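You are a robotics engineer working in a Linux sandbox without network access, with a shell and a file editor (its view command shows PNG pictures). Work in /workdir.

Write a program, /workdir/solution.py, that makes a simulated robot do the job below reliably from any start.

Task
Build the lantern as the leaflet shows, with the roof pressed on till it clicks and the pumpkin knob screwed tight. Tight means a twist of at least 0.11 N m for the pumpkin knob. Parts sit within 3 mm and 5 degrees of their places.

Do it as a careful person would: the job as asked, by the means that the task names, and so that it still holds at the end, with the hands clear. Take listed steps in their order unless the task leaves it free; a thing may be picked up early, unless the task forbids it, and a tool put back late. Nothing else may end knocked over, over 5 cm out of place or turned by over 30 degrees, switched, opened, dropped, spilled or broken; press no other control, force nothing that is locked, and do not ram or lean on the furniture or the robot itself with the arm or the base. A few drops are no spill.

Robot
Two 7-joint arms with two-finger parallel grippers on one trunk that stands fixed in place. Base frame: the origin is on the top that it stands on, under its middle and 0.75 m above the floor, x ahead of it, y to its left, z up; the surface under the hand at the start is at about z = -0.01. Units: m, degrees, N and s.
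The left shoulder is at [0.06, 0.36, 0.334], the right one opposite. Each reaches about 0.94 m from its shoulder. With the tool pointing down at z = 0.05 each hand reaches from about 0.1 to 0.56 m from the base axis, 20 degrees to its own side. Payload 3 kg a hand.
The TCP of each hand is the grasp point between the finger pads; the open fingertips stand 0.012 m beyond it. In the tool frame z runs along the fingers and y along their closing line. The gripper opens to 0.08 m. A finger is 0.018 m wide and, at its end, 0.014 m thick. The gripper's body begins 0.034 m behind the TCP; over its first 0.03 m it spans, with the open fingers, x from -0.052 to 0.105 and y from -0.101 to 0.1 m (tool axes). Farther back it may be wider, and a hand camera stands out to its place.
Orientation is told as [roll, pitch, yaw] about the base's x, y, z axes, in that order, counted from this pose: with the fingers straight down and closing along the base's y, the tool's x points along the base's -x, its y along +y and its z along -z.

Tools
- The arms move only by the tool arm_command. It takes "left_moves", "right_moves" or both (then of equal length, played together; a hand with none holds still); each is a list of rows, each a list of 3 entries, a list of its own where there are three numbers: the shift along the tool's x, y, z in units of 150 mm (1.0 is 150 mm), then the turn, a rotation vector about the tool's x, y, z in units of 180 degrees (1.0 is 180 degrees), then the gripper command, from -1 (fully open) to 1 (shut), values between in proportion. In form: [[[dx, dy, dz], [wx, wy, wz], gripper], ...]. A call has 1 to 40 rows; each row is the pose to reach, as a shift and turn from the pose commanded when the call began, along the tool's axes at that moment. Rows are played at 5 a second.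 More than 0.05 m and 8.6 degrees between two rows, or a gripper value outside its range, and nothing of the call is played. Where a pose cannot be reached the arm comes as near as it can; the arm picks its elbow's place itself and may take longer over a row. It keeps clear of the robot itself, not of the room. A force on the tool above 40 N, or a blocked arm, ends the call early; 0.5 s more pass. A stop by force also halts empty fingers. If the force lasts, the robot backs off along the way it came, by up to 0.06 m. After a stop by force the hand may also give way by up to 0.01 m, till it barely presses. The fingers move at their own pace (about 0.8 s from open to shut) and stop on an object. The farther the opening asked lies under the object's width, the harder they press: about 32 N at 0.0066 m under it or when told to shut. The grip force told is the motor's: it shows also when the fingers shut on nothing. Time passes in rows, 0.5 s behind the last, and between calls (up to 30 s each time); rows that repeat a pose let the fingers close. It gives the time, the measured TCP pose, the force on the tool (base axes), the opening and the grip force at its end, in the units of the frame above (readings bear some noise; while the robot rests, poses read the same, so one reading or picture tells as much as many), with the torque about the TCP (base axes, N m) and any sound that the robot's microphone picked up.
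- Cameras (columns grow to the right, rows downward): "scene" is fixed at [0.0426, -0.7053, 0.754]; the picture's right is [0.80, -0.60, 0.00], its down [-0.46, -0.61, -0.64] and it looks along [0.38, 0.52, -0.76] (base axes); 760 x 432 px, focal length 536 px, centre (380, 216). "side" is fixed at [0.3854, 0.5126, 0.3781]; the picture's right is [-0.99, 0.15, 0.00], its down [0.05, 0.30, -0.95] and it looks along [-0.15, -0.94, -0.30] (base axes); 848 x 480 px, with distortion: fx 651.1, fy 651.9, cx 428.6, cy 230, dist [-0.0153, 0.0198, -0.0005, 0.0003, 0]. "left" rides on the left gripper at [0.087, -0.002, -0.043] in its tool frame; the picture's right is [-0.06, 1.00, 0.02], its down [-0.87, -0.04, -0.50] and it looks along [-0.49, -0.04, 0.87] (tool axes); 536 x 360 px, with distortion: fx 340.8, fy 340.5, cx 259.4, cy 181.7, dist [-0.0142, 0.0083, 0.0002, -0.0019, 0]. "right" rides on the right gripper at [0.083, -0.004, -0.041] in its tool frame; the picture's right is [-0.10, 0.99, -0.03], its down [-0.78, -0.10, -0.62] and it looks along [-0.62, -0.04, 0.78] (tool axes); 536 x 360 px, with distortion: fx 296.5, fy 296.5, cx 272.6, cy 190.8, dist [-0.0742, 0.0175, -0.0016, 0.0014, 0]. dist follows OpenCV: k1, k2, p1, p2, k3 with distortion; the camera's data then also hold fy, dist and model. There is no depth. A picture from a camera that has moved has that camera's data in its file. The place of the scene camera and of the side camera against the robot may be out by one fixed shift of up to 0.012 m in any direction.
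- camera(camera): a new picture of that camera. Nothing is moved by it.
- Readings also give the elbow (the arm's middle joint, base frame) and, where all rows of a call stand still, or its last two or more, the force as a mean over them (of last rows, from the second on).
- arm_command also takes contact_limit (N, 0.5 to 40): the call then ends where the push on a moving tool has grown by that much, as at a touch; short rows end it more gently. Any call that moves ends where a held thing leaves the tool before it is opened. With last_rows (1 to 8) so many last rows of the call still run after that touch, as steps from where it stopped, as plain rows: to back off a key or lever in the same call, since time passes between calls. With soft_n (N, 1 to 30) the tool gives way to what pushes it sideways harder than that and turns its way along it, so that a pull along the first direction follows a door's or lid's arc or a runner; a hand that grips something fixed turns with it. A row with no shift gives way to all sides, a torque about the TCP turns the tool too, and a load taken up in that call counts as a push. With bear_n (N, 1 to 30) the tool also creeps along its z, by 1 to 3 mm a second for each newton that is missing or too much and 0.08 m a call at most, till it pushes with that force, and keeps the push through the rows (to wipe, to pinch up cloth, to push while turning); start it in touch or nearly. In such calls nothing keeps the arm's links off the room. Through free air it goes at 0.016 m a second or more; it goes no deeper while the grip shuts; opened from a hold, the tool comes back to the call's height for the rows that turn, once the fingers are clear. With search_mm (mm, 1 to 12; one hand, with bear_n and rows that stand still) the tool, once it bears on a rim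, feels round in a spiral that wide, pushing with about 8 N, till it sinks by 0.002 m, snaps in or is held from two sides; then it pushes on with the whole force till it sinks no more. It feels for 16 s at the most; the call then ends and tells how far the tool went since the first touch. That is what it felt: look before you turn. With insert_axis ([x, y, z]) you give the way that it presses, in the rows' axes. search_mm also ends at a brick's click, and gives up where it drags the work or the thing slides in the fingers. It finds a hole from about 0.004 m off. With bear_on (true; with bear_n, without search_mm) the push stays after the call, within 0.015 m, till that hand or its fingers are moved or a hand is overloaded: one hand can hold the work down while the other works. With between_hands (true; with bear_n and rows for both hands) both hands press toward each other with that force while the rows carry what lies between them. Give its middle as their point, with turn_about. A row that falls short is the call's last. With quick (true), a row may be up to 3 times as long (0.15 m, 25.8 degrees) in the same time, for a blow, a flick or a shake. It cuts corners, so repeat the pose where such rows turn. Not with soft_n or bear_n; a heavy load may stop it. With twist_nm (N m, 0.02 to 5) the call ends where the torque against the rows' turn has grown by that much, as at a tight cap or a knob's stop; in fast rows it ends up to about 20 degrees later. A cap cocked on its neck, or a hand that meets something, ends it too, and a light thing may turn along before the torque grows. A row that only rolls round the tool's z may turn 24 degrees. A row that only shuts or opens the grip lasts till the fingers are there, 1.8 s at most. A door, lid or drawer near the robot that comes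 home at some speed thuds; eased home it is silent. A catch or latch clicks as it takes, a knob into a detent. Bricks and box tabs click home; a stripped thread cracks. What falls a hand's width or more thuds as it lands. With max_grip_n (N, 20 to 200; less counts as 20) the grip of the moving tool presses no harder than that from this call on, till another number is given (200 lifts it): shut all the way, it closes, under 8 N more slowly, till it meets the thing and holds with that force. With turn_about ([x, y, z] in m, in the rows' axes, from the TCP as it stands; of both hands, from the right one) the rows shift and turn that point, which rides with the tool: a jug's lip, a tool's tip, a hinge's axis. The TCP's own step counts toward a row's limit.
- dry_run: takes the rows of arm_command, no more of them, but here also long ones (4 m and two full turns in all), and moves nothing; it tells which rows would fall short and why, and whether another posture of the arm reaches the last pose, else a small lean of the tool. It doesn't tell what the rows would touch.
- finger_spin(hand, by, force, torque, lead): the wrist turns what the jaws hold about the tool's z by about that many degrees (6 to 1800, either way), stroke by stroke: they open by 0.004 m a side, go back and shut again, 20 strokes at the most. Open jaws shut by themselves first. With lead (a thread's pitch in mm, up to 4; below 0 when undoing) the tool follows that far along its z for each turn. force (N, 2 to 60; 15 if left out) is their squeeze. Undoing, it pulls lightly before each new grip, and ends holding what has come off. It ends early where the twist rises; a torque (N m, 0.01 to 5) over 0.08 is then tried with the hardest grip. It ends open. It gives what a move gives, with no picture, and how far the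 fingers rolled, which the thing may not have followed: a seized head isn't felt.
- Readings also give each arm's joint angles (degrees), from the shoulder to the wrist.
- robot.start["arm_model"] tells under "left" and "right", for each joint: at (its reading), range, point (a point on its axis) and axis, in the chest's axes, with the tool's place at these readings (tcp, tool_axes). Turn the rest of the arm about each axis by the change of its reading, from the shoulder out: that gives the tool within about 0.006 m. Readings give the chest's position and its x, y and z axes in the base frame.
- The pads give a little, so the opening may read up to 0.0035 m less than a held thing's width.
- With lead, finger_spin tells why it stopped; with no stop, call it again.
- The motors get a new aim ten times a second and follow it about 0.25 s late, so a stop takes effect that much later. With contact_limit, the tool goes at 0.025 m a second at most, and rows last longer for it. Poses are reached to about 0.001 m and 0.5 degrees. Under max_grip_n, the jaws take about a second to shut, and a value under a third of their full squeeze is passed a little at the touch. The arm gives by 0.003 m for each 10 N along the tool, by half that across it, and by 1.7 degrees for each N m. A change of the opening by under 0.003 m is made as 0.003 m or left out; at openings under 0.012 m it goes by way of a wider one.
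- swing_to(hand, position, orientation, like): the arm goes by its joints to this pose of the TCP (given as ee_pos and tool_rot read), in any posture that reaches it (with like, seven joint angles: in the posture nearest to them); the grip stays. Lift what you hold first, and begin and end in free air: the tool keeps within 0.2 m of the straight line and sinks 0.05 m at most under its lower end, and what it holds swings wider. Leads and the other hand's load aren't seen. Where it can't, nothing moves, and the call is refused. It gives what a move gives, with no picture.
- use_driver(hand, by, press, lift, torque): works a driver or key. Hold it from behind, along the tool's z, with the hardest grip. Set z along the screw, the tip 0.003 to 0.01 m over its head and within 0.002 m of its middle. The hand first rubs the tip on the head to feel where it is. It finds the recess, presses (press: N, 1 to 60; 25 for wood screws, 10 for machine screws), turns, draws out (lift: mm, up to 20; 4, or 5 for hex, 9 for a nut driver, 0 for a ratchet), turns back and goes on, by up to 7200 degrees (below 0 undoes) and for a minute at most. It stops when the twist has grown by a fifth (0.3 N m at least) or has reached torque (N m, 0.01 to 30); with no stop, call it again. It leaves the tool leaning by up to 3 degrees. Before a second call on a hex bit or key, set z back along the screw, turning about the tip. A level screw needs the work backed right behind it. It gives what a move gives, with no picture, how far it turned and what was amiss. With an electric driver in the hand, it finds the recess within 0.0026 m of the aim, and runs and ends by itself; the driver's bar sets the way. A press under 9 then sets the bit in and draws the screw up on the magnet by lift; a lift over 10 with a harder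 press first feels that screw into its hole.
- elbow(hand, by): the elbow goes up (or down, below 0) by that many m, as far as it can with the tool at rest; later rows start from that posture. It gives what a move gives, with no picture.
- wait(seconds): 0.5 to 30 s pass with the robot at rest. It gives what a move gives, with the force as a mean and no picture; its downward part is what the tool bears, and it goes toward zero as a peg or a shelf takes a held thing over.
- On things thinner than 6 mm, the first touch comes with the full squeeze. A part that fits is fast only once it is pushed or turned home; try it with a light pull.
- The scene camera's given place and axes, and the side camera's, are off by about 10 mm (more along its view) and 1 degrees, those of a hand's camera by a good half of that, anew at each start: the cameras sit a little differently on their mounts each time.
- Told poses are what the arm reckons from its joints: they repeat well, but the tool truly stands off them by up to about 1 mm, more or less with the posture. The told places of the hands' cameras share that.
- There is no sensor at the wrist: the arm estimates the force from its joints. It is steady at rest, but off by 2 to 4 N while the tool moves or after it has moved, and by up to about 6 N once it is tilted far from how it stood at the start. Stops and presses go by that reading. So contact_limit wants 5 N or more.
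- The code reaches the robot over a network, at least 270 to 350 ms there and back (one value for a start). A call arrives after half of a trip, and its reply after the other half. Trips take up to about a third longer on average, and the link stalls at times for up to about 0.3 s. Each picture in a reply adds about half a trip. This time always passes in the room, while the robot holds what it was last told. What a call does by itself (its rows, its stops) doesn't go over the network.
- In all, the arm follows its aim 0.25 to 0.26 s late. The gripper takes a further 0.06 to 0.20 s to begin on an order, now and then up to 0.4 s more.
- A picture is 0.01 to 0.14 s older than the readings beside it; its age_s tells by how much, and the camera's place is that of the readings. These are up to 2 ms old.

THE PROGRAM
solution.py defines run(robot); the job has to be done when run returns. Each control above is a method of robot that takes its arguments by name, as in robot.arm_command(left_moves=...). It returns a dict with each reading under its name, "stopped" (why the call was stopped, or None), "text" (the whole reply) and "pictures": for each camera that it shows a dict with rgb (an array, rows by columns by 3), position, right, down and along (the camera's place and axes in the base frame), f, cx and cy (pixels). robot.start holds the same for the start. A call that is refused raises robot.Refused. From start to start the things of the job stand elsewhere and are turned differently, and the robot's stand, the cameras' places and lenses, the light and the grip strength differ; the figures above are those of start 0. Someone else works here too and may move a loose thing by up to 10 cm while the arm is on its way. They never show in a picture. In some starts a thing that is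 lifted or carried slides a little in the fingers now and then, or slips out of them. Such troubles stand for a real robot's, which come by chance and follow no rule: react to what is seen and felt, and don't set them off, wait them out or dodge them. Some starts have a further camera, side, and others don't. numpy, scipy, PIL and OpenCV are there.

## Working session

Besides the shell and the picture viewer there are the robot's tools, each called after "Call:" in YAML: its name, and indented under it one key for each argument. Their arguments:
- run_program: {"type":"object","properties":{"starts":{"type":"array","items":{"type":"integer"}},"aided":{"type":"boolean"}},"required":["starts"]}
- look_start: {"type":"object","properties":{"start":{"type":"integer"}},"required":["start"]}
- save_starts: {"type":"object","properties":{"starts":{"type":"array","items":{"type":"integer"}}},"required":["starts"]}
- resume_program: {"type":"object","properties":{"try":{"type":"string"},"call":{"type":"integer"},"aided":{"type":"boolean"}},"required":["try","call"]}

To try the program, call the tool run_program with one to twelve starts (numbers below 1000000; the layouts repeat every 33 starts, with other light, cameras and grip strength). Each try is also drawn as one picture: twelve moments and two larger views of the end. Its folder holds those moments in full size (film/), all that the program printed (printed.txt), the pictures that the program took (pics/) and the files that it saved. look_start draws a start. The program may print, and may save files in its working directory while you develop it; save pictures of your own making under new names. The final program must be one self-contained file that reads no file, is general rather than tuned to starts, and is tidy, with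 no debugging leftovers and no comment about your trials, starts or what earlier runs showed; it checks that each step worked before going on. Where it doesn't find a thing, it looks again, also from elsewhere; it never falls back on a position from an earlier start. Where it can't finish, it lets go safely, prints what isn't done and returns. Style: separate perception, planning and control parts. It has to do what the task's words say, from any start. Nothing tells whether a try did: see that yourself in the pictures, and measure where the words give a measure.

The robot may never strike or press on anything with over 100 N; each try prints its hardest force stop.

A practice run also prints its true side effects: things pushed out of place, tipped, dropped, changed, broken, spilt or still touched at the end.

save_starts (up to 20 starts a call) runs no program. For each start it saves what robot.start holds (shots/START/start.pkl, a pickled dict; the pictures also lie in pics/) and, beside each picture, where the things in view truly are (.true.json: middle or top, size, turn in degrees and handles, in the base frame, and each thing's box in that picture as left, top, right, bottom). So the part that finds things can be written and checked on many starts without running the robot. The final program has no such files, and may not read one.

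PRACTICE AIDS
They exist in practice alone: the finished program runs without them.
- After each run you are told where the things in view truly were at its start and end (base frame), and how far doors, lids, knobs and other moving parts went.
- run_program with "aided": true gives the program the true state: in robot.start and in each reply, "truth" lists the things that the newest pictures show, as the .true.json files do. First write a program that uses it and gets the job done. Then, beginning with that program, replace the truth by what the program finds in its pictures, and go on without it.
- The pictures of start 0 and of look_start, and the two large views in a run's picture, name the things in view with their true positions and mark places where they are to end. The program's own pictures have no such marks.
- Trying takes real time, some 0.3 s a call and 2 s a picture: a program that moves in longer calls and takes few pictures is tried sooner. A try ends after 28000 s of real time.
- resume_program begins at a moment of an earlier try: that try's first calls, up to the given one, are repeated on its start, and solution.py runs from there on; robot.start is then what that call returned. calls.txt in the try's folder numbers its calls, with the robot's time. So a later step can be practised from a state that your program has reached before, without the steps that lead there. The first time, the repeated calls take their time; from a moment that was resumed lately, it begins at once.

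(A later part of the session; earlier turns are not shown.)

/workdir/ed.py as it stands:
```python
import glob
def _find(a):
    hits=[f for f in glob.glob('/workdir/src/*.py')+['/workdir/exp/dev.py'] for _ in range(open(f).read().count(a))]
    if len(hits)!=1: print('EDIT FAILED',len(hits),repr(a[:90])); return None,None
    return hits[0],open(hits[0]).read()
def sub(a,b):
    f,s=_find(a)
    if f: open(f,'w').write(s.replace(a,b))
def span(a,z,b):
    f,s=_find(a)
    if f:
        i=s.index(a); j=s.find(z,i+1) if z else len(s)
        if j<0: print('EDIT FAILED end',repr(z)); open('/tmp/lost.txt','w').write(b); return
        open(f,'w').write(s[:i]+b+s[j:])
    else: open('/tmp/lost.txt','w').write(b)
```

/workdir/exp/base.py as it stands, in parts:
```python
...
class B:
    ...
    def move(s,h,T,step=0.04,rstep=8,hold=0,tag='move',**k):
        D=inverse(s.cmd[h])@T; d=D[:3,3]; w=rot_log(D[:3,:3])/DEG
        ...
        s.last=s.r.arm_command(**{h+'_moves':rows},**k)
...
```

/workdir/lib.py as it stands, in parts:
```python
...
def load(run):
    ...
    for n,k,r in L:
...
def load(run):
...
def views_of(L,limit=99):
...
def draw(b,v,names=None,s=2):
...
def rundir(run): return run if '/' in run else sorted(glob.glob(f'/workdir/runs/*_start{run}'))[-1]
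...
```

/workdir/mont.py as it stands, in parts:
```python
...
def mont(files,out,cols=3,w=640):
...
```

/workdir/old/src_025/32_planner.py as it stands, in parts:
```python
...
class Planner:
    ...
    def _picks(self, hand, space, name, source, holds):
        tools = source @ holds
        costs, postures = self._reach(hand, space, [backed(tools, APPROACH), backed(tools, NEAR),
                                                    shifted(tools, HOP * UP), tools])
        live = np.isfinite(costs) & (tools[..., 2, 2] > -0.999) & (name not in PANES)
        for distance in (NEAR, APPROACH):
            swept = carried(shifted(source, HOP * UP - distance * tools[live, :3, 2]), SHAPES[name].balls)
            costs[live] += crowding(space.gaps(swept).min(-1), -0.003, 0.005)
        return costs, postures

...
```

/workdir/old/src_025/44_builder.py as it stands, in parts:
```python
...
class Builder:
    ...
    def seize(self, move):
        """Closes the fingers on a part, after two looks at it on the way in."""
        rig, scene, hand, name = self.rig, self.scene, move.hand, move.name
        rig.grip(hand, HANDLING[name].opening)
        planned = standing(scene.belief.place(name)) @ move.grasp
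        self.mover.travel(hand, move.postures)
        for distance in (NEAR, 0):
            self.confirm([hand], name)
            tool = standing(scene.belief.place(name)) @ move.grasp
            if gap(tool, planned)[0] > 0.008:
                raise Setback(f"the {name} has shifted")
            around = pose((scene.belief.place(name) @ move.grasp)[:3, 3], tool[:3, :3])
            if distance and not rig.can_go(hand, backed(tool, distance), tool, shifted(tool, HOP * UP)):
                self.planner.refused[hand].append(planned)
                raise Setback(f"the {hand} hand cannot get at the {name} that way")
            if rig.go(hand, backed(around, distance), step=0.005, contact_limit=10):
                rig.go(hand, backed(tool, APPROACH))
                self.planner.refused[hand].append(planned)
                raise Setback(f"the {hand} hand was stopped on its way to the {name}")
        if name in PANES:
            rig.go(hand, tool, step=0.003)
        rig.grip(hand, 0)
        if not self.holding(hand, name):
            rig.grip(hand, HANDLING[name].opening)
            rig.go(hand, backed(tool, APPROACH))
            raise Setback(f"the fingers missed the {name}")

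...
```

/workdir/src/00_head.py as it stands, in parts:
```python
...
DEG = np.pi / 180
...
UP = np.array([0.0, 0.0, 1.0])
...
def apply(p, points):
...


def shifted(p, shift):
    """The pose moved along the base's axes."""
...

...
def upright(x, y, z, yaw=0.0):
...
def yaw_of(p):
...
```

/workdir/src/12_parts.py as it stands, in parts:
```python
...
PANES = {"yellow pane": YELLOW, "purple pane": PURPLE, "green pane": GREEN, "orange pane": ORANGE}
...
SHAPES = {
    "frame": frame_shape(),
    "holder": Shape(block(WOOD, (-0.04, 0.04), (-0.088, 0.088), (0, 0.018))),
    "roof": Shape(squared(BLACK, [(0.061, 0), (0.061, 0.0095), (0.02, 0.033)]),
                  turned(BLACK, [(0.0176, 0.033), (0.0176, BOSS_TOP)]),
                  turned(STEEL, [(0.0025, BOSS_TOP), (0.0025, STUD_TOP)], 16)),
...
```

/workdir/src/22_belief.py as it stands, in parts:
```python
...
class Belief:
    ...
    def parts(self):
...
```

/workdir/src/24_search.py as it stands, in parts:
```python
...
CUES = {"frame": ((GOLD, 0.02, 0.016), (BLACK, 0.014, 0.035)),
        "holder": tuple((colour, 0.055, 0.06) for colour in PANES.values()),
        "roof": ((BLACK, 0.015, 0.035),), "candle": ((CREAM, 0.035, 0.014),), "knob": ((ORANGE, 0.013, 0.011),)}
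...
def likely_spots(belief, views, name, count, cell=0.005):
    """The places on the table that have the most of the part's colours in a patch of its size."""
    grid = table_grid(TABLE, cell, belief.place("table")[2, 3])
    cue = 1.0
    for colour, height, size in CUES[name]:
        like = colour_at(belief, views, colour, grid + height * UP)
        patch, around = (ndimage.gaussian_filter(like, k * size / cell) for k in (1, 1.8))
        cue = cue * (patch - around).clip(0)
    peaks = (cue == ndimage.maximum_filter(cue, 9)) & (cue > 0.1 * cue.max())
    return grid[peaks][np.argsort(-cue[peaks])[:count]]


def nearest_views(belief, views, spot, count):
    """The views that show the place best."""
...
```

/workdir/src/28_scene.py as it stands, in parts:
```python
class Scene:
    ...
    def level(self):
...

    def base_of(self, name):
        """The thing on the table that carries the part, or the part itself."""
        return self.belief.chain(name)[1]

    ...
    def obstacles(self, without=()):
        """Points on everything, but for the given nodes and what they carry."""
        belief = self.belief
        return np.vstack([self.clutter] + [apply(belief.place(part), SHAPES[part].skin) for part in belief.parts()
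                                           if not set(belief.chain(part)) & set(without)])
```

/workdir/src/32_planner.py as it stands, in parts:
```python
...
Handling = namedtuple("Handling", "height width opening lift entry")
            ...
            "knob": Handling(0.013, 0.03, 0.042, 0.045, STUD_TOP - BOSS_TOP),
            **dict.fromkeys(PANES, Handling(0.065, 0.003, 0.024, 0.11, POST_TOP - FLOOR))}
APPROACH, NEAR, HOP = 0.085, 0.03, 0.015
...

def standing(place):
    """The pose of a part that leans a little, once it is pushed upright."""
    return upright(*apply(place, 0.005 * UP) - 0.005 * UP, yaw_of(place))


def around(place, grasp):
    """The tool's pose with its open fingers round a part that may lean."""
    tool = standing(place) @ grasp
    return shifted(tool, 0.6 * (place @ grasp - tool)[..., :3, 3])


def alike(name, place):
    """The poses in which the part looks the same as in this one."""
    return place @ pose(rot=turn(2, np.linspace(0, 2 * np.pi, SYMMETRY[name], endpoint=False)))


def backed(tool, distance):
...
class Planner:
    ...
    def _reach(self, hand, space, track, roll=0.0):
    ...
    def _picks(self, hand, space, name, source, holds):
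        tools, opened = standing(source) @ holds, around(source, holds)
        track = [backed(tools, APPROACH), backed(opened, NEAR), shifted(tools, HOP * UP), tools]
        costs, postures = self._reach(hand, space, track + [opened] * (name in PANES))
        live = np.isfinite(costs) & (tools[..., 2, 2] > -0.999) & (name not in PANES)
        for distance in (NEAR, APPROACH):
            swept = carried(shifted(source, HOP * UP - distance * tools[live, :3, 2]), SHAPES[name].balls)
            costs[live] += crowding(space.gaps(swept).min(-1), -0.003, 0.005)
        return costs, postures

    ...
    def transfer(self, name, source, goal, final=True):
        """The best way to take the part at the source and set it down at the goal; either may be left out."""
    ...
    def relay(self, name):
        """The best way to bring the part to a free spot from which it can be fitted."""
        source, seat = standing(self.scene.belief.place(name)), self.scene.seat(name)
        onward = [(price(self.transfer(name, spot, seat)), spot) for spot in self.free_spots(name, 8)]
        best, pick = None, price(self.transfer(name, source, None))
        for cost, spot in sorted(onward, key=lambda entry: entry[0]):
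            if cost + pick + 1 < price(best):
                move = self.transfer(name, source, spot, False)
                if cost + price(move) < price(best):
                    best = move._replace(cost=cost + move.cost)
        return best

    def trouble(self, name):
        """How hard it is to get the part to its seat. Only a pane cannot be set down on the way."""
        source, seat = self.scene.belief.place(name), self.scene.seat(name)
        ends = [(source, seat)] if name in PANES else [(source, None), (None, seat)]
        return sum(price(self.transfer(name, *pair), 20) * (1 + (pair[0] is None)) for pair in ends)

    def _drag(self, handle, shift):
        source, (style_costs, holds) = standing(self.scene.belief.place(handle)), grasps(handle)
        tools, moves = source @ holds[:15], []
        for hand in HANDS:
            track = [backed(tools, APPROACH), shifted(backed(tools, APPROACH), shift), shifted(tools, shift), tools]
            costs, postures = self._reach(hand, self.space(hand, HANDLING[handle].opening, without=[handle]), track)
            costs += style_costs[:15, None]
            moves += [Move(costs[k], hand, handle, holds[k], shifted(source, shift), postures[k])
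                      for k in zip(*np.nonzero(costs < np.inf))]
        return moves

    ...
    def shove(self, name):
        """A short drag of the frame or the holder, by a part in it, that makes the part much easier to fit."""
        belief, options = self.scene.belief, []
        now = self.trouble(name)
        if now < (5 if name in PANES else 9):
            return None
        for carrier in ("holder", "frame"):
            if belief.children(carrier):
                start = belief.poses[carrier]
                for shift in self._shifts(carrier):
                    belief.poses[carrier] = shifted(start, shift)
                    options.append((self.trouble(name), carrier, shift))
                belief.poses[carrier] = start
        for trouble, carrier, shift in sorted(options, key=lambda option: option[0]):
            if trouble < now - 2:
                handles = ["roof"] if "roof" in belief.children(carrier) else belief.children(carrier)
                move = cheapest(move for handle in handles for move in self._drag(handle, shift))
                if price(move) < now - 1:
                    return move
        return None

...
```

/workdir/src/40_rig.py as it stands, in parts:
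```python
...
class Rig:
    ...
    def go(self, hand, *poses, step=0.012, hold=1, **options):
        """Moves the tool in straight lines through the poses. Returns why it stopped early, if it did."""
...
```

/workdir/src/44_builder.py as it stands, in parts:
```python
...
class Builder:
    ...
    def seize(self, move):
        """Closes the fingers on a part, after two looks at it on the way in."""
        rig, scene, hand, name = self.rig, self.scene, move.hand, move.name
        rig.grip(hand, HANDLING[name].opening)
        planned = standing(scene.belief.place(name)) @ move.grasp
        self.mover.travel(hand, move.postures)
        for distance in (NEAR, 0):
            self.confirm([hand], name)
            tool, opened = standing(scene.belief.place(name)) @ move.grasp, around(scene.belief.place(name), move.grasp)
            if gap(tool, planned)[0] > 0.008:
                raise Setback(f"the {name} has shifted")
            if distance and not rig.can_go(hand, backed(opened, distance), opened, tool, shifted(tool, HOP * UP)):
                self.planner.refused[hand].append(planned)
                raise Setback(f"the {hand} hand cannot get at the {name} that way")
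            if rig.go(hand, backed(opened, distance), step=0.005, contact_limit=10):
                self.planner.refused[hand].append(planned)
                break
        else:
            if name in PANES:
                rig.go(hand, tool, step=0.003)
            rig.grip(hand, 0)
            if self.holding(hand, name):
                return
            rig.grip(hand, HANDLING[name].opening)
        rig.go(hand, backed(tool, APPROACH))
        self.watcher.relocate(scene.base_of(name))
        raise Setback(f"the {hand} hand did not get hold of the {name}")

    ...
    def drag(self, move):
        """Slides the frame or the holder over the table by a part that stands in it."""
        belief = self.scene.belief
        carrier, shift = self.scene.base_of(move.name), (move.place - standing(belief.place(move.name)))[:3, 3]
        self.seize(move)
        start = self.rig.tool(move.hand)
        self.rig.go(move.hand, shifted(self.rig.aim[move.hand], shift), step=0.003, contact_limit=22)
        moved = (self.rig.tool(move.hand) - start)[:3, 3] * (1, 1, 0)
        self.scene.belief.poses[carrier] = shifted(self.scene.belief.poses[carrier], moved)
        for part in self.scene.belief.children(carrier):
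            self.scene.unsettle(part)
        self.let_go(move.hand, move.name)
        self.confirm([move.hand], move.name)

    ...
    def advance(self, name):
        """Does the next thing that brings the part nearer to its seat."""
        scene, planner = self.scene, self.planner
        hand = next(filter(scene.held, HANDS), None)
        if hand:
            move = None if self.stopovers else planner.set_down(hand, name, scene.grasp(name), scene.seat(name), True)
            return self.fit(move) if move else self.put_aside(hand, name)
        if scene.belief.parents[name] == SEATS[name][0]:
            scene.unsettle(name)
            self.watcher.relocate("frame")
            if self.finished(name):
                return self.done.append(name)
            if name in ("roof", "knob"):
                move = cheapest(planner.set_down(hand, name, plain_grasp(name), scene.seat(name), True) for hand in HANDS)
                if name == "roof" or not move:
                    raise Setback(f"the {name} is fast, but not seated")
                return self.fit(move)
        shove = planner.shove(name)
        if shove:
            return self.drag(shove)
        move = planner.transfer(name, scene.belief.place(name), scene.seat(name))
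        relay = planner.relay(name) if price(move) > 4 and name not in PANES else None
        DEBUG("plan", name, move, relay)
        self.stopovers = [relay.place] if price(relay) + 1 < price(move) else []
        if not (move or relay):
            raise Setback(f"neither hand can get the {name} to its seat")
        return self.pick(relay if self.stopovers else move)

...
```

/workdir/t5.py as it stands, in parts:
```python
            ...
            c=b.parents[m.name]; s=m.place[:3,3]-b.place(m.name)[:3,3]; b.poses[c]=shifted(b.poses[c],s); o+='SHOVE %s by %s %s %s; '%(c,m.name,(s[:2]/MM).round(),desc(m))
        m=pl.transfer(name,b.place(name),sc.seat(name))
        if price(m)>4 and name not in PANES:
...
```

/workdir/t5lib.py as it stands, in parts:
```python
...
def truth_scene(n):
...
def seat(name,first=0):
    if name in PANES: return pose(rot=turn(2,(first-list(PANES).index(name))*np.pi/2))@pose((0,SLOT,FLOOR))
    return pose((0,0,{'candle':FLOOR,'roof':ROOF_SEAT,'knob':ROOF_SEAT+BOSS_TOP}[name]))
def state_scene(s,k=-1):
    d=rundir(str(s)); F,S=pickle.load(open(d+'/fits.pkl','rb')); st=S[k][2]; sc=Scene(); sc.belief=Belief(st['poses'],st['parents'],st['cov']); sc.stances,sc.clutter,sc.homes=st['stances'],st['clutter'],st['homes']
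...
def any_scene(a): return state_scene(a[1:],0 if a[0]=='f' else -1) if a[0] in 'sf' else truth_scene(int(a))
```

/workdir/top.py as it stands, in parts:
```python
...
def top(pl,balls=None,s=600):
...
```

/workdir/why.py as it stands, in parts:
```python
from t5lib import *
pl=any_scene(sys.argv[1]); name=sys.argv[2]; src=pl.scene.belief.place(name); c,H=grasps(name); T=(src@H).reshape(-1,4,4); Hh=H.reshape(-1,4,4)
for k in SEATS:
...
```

View /workdir/runs/026_start19/film.png

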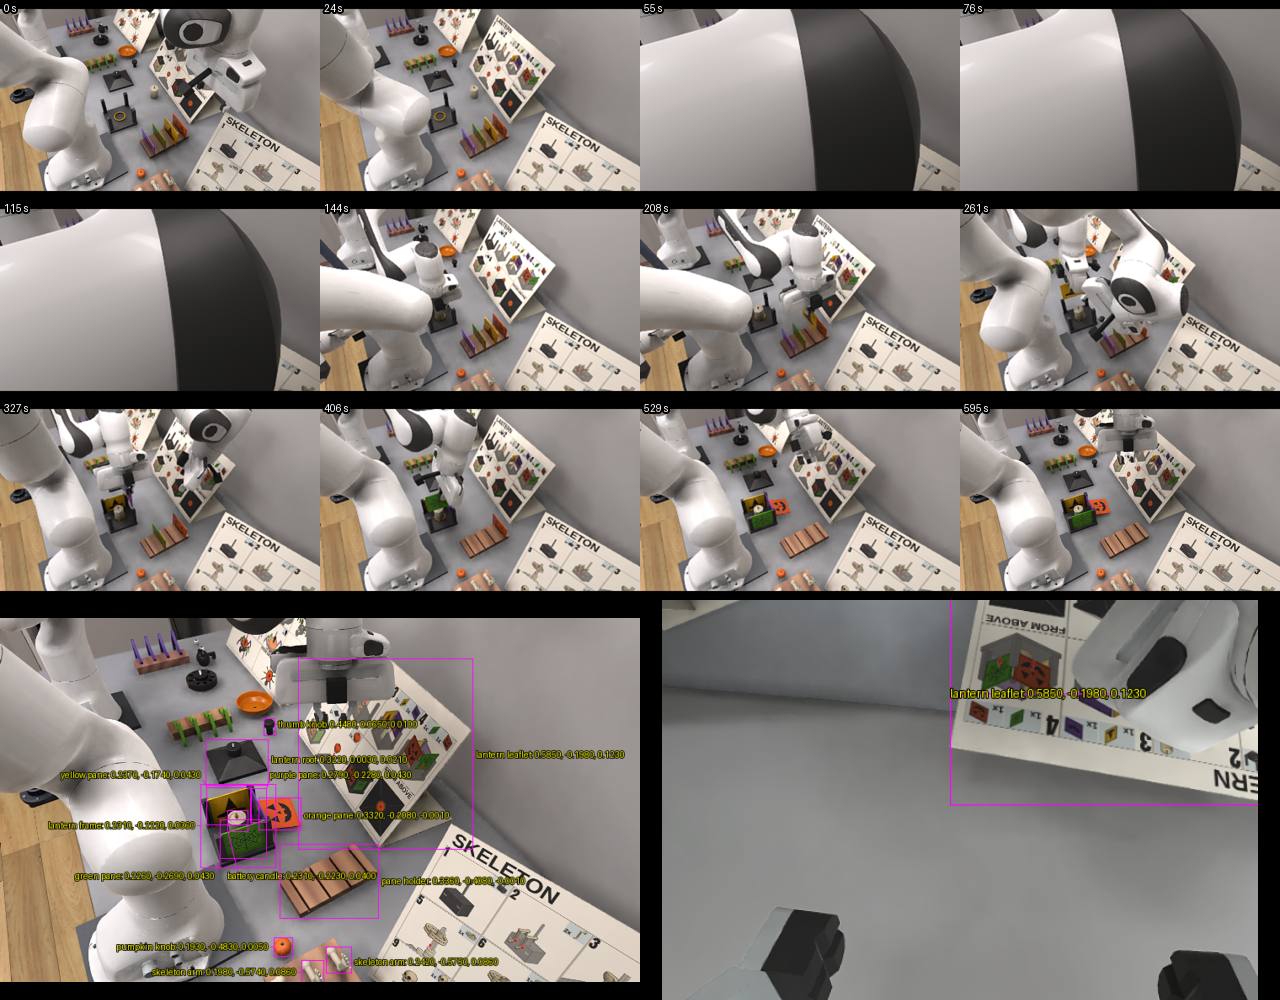

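```bash
cd /workdir && python3 why.py s24 'yellow pane' | cut -c1-150; python3 why.py s24 'yellow pane' s | cut -c1-150; cat > t14.py <<'E'
from top import *
L=load(rundir('20')); rig,sc,V,T=views_of(L,24); t=T['pane holder']; print(t['centre'], likely_spots(sc.belief,V,'holder',10))
ims=[draw(sc.belief,v,[]) for v in nearest_views(sc.belief,V,np.array(t['centre']),2)]
mont([cv2.resize(top(any_scene('s24')),(1072,720))]+ims,'v/a.png',3,620)
E
python3 t14.py
```

```text
left 0 0
right 0 0
left 172 160
   tilt 0 yaw 176 room 18.3 [40. 38. 27.] arm 40.0 [ 40. 208. 211. 176.] [  19.   69.  -77. -133.   82.  113. -106.]
   tilt 0 yaw -4 room 18.3 [40. 38. 27.] arm 40.0 [ 40. 208. 211. 176.] [  19.   69.  -77. -133.   82.  113.   74.]
   tilt 0 yaw -4 room 18.3 [40. 38. 27.] arm 40.0 [ 40. 188. 199. 161.] [  18.   70.  -78. -136.   84.  112.   70.]
   tilt 0 yaw 176 room 18.3 [40. 38. 27.] arm 40.0 [ 40. 188. 199. 161.] [  18.   70.  -78. -136.   84.  112. -110.]
right 170 158
   tilt 0 yaw 176 room 18.3 [40. 38. 27.] arm 40.0 [ 40.  54. 206. 138.] [ 142.   42.  -76. -153.   73.  137.    6.]
   tilt 0 yaw -4 room 18.3 [40. 38. 27.] arm 40.0 [ 40.  54. 206. 138.] [ 142.   42.  -76. -153.   73.  137. -174.]
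   tilt 0 yaw -4 room 18.3 [40. 38. 27.] arm 40.0 [ 40.  54. 190. 122.] [ 148.   39.  -77. -156.   73.  140. -170.]
   tilt 0 yaw 176 room 18.3 [40. 38. 27.] arm 40.0 [ 40.  54. 190. 122.] [ 148.   39.  -77. -156.   73.  140.   10.]
[0.228, -0.064, 0.008] [[ 0.695 -0.42  -0.005]]
```

View /workdir/v/a.png

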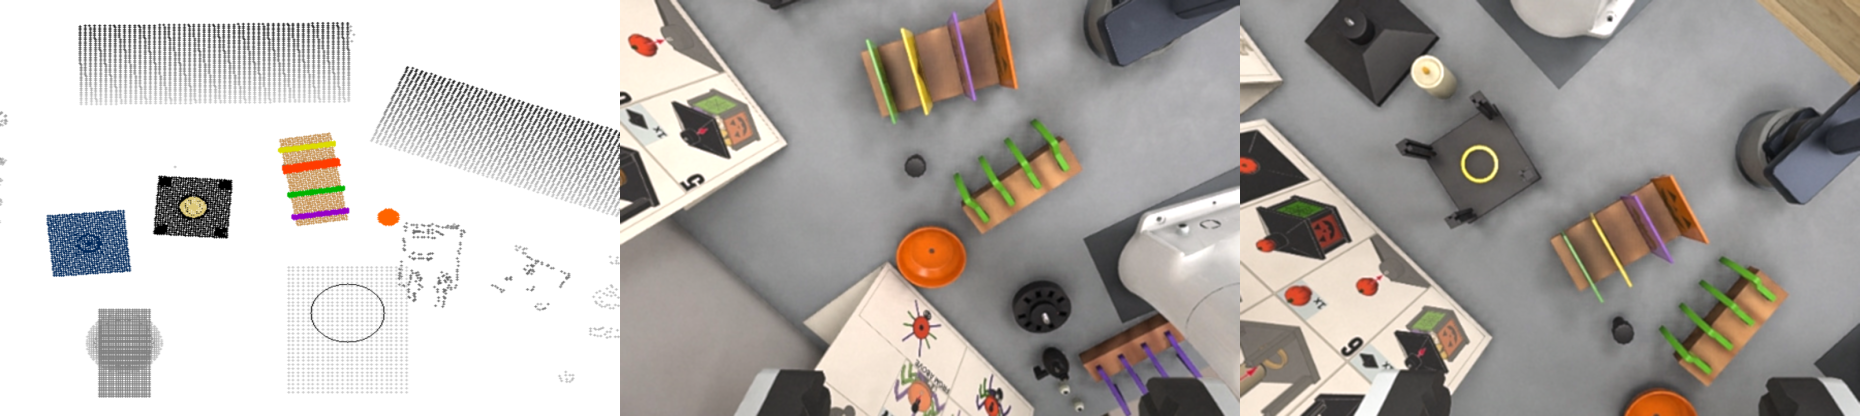

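```bash
cd /workdir && python3 - <<'E'
from ed import *
sub('cue = cue * (patch - around).clip(0)','cue = cue * np.maximum(patch - around, 0.1 * patch)')
sub('(cue > 0.1 * cue.max())','(cue > 0.1 ** len(CUES[name]) * cue.max())')
sub('Handling(0.065, 0.003, 0.024,','Handling(0.065, 0.003, 0.026,')
span('def around(place, grasp):','def alike(name','')
sub('''        tools, opened = standing(source) @ holds, around(source, holds)
        track = [backed(tools, APPROACH), backed(opened, NEAR), shifted(tools, HOP * UP), tools]
        costs, postures = self._reach(hand, space, track + [opened] * (name in PANES))
''','''        tools = source @ holds
        costs, postures = self._reach(hand, space, [backed(tools, APPROACH), backed(tools, NEAR),
                                                    shifted(tools, HOP * UP), tools])
''')
sub('''    def base_of(self, name):''','''    def place(self, name):
        """The part's pose; a pane that leans in the holder gives way, and counts as upright."""
        place = self.belief.place(name)
        if self.belief.parents[name] != "holder":
            return place
        return upright(*apply(place, 0.005 * UP) - 0.005 * UP, yaw_of(place))

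    def base_of(self, name):''')
span('def standing(place):','def alike(name','')
sub('apply(belief.place(part), SHAPES[part].skin) for part in belief.parts()','apply(self.place(part), SHAPES[part].skin) for part in belief.parts()')
sub('tool, opened = standing(scene.belief.place(name)) @ move.grasp, around(scene.belief.place(name), move.grasp)','tool = scene.place(name) @ move.grasp')
sub('backed(opened, distance), opened, tool,','backed(tool, distance), tool,')
sub('rig.go(hand, backed(opened, distance)','rig.go(hand, backed(tool, distance)')
sub('''            if name in PANES:
                rig.go(hand, tool, step=0.003)
''','')
sub('planned = standing(scene.belief.place(name))','planned = scene.place(name)')
sub('standing(belief.place(move.name))','self.scene.place(move.name)')
sub('''        belief = self.scene.belief
        carrier, shift''','''        carrier, shift''')
sub('source, seat = standing(self.scene.belief.place(name))','source, seat = self.scene.place(name)')
sub('source, seat = self.scene.belief.place(name)','source, seat = self.scene.place(name)')
sub('standing(self.scene.belief.place(handle))','self.scene.place(handle)')
sub('planner.transfer(name, scene.belief.place(name),','planner.transfer(name, scene.place(name),')
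E
grep -n "standing" src/*; sed -i 's/b.place(name)/sc.place(name)/g' t5.py; sed -i 's/pl.scene.belief.place(name)/pl.scene.place(name)/' why.py
python3 t13.py 16 20 >/dev/null; cat >> t5lib.py <<'E'
_any=any_scene
def any_scene(a):
    if a[0]!='r': return _any(a)
    d=rundir(a[1:]); F,S=pickle.load(open(d+'/fits.pkl','rb'))
    pl=state_scene(a[1:]) if S else truth_scene(int(a[1:])); P,faces,T=pickle.load(open(f'/tmp/raw{a[1:]}.pkl','rb')); z=pl.scene.level()
    t=T['limb holder']; X=upright(*t['centre'][:2],z,t['yaw']*DEG)
    arms=[apply(X,[(x,y,.08+(x+.01)*1.7*(x>-.01)) for x in np.arange(-.03,.025,.003)]) for y in (-.005,.005,.039,.049)]
    P=np.vstack([P]+arms); pl.scene.clutter=np.vstack([faces]+[P+np.outer(P[:,2]-z,UP)*s for s in(-.6,-.4,-.2,0)]); return pl
E
for a in "r10 candle" "r16 knob" "r20 knob"; do python3 why.py $a | cut -c1-150; done;  python3 why.py r12 'green pane' | cut -c1-150
```

```text
left 1 0
right 6 0
   tilt -25 yaw -30 room -1.0 [35.  1. -1.] arm 40.0 [ 40. 210.  77.  48.] [   7.   40.  -59. -162. -129.  211.  -74.]
   tilt -25 yaw -30 room 0.5 [29. -2. -0.] arm 40.0 [ 40. 211.  72.  42.] [   6.   41.  -58. -163. -125.  211.  -78.]
   tilt -25 yaw -30 room 0.3 [35.  2. -3.] arm 40.0 [ 40. 210.  74.  41.] [   7.   40.  -60. -163. -128.  211.  -76.]
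   tilt 45 yaw 120 room -1.0 [ 5. -9.  2.] arm 8.7 [  9. 214.  92.  62.] [  -2.   12.  -47. -172.   20.  133.  -12.]
left 0 0
right 0 0
left 285 116
right 285 116
   tilt -18 yaw -111 room 11.1 [40. 30. 15.] arm 40.0 [ 40. 273.  63.  42.] [ -54.   32.  -43. -165. -122.  201.  -46.]
   tilt 43 yaw 140 room 9.5 [13. 21. 13.] arm 27.8 [ 28. 232.  78.  76.] [ -22.   20.  -35. -172.   14.  142.  -30.]
   tilt 43 yaw 140 room 9.5 [ 9. 18. 19.] arm 26.4 [ 26. 251.  81.  90.] [ 142.  -17.  155. -172.    2.  143.  -22.]
   tilt -24 yaw -93 room 8.7 [36. 31. 20.] arm 40.0 [ 40. 268.  73.  48.] [ -49.   40.  -48. -162. -117.  211.  -68.]
left 10 6
   tilt 20 yaw -121 room 10.7 [40. 23. 11.] arm 40.0 [ 40. 108.  99. 384.] [-25.  83. -70. -84.  74. 128. 198.]
   tilt 30 yaw -121 room 5.7 [40. 15. 17.] arm 40.0 [ 40.  56.  69. 394.] [ -51.   53.  -27.  -94.   -9.  160. -116.]
   tilt 20 yaw -121 room 4.8 [40. 20.  7.] arm 40.0 [ 40. 106.  95. 385.] [-25.  83. -70. -83.  74. 128. 198.]
   tilt 30 yaw -121 room 0.7 [40. 12. 11.] arm 40.0 [ 40.  52.  63. 395.] [ -51.   53.  -27.  -93.   -9.  160. -116.]
right 14 7
   tilt 20 yaw -121 room 10.7 [40. 23. 11.] arm 40.0 [ 40. 210. 105. 111.] [  36.   19.  -13. -156.  161.  204. -198.]
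   tilt 30 yaw -121 room 5.7 [40. 15. 17.] arm 40.0 [ 40. 212. 118. 110.] [  40.   26.  -14. -150.  161.  211. -194.]
   tilt 20 yaw -121 room 4.8 [40. 20.  7.] arm 40.0 [ 40. 210. 101. 111.] [  36.   20.  -14. -156.  161.  203. -198.]
   tilt -20 yaw 59 room 2.8 [40.  9.  6.] arm 40.0 [ 40. 193. 101.  45.] [  80.   42.  -75. -161. -126.  211. -106.]
```

```bash
cd /workdir && ls && wc -l src/*.py && cat mk && cat exp/dev.py && cat dg && cat p5
```

```text
__pycache__
dg
ed.py
exp
fy.py
k2.py
k3.py
lay.py
lib.py
mk
mont.py
old
ov.py
p5
pics
pr
runs
sh
shots
sl.py
solution.py
src
start0
sw.py
sw2.py
sw3.py
sw4.py
sw5.py
sw6.py
sw7.py
swP.npy
t1.py
t10.py
t11.py
t12.py
t13.py
t14.py
t2.py
t3.py
t4.py
t5.py
t5lib.py
t6.py
t7.py
t8.py
t9.py
top.py
v
why.py
zm.py
   118 src/00_head.py
    96 src/10_shapes.py
    47 src/12_parts.py
    98 src/14_kinematics.py
   103 src/15_robot.py
   111 src/20_view.py
   137 src/22_belief.py
   112 src/24_search.py
    83 src/26_relief.py
   144 src/28_scene.py
   152 src/30_space.py
   266 src/32_planner.py
    99 src/40_rig.py
   133 src/42_mover.py
   321 src/44_builder.py
  2020 total
#!/bin/bash
# mk [extra files]: builds solution.py from src plus extras
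cd /workdir; cat src/*.py "$@" > solution.py; python3 -m py_compile solution.py


import pickle, time, traceback
np.set_printoptions(suppress=True,linewidth=220,precision=4)
class Spy:
    def __init__(s,r):
        s.r=r; s.start=r.start; s.Refused=r.Refused; s.log=[('start',{},r.start)]; s.fits=[]; s.states=[]; s.t0=time.process_time(); s.truth=r.start.get('truth')
    def __getattr__(s,n):
        def f(**k):
            try: r=getattr(s.r,n)(**k)
            except s.r.Refused as e:
                s.log.append((n,k,str(e))); print('  #',n,'REFUSED',str(e)[:300]); raise
            s.log.append((n,k,r)); h=k.get('hand') or k.get('camera') or ('left' if 'left_moves' in k else 'right' if 'right_moves' in k else None)
            if r.get('truth'): s.truth=r['truth']
            extra={a:b for a,b in r.items() if not a.startswith(('left_','right_','chest','left joints','right joints')) and a not in('text','pictures','truth','time','stops so far') and b}
            if n=='camera': print('  #%d'%(len(s.log)-1),n,h,'cpu %.0f'%(time.process_time()-s.t0))
            elif n=='dry_run': print('  #%d'%(len(s.log)-1),n,h,extra)
            elif h: print('  #%d'%(len(s.log)-1),n,h,r['time'],r[h+'_ee_pos'],r[h+'_tool_rot'],'q',np.round(r[h+'_joint angles']).astype(int),('dq %.0f'%abs(np.subtract(k['like'],r[h+'_joint angles'])).max() if 'like' in k else ''),'F',r[h+'_contact_force'],r[h+'_torque'][2],'g',r[h+'_gripper_width'],r[h+'_gripper_force'],extra or '')
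            elif extra: print('  #%d'%(len(s.log)-1),n,extra)
            return r
        return f
def DEBUG(kind,*a):
    n=len(SPY.log)-1
    if kind=='update':
        views,b,tally,names=a
        print('  update',' '.join('%s%s=%s'%('*'*(p in names),p.split()[0],'+'.join('%d/%d~%d'%tuple(c) for c in (t if len(t)<3 else [t.sum(0)]))) for p,t in tally.items() if t[:,1].sum()>10 or p in names))
        SPY.fits.append((n,dict(b.poses),dict(b.parents),[(v.hand,v.stance) for v in views]))
    elif kind=='find': print('  find',a[0],np.sort(a[1])[::-1][:4].round(2))
    elif kind=='plan': print('  PLAN',a[0],[m and (m.hand,round(float(m.cost),1),(m.postures[-1]/DEG).round().astype(int).tolist()) for m in a[1:]])
    elif kind=='slip':
        sc=a[1].scene; p,l=sc.taken_from; SPY.wait(seconds=1.5); r=SPY.camera(camera='scene'); [SPY.camera(camera=h) for h in HANDS if sc.held(h)]
        T=[t for t in (r.get('truth') or [])+(SPY.truth or []) if t['name'].endswith({'knob':'pumpkin knob'}.get(a[0],a[0]))]
        print('SLIP',a[0],((sc.belief.place(a[0])-sc.belief.place(p)@l)[:3,3]/MM).round()); print('  truth',T[:1])
    elif kind=='step':
        print('STEP',a[0],'at',n,'cpu %.0f'%(time.process_time()-SPY.t0)); s=a[1].scene
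        SPY.states.append((n,a[0],dict(poses=dict(s.belief.poses),parents=dict(s.belief.parents),cov=s.belief.cov.copy(),stances=dict(s.stances),clutter=s.clutter,homes=dict(s.homes),done=list(a[1].done))))
    else: print('  '+kind,*[(x/MM).round(2).tolist() if isinstance(x,np.ndarray) else x for x in a])
_run=run
def run(robot):
    global SPY
    SPY=Spy(robot)
    try: _run(SPY)
    except Exception: print('CRASH',traceback.format_exc())
    finally:
        for n,k,r in SPY.log:
            if isinstance(r,dict):
                for p in (r.get('pictures') or {}).values():
                    if p['rgb'].ndim==3: p['rgb']=cv2.imencode('.jpg',p['rgb'],[cv2.IMWRITE_JPEG_QUALITY,95,cv2.IMWRITE_JPEG_SAMPLING_FACTOR,cv2.IMWRITE_JPEG_SAMPLING_FACTOR_444])[1].ravel()
        pickle.dump(SPY.log,open('log.pkl','wb')); pickle.dump((SPY.fits,SPY.states),open('fits.pkl','wb')); print(' '*4000)
#!/usr/bin/env python3
"""dg [RUN] : digest of all starts of a run"""
import glob,sys,re
run=sys.argv[1] if len(sys.argv)>1 else sorted(glob.glob('/workdir/runs/*'))[-1].split('/')[-1][:3]
for d in sorted(glob.glob(f'/workdir/runs/{int(run):03d}_*'),key=lambda d:int(re.findall(r'\d+',d)[1])):
    t=open(d+'/printed.txt').read(); out=[]; last=None; n='0'
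    for l in t.splitlines():
        if m:=re.match(r'  #(\d+)',l): n=m[1]
        if m:=re.match(r'STEP (\w+).* at (\d+)',l):
            if m[1]!=last: out.append(f'[{m[1]}@{m[2]}]'); last=m[1]
        elif 'REFUSED' in l: out+=[f'ref@{n}']*(not out or not out[-1].startswith('ref@'))
        elif l.startswith('  #') and (m:=re.search(r"'stopped': '[^:]*: (.{0,28})",l)): out.append(f'<{m[1]}@{n}>')
        elif l.startswith('  #') and (m:=re.search(r"'heard': (.{0,28})",l)): out.append(f'~{m[1]}@{n}')
        elif l.startswith('CRASH'): out.append('\n'+'\n'.join(x for x in t[t.index('CRASH'):].strip().splitlines()[-7:] if '^^' not in x)); break
        elif l.strip() and not l.startswith((' ','stroke')): out.append(l.replace('Setback: ','!')[:110]+'@'+n)
    print(d.split('_')[-1],' '.join(out))
#!/bin/bash
echo $@ | tr ' ' '\n' | xargs -P2 -I{} sh -c 'python3 t5.py {} > /tmp/p5_{}.txt 2>&1'; for n in $@; do cat /tmp/p5_$n.txt; done
```

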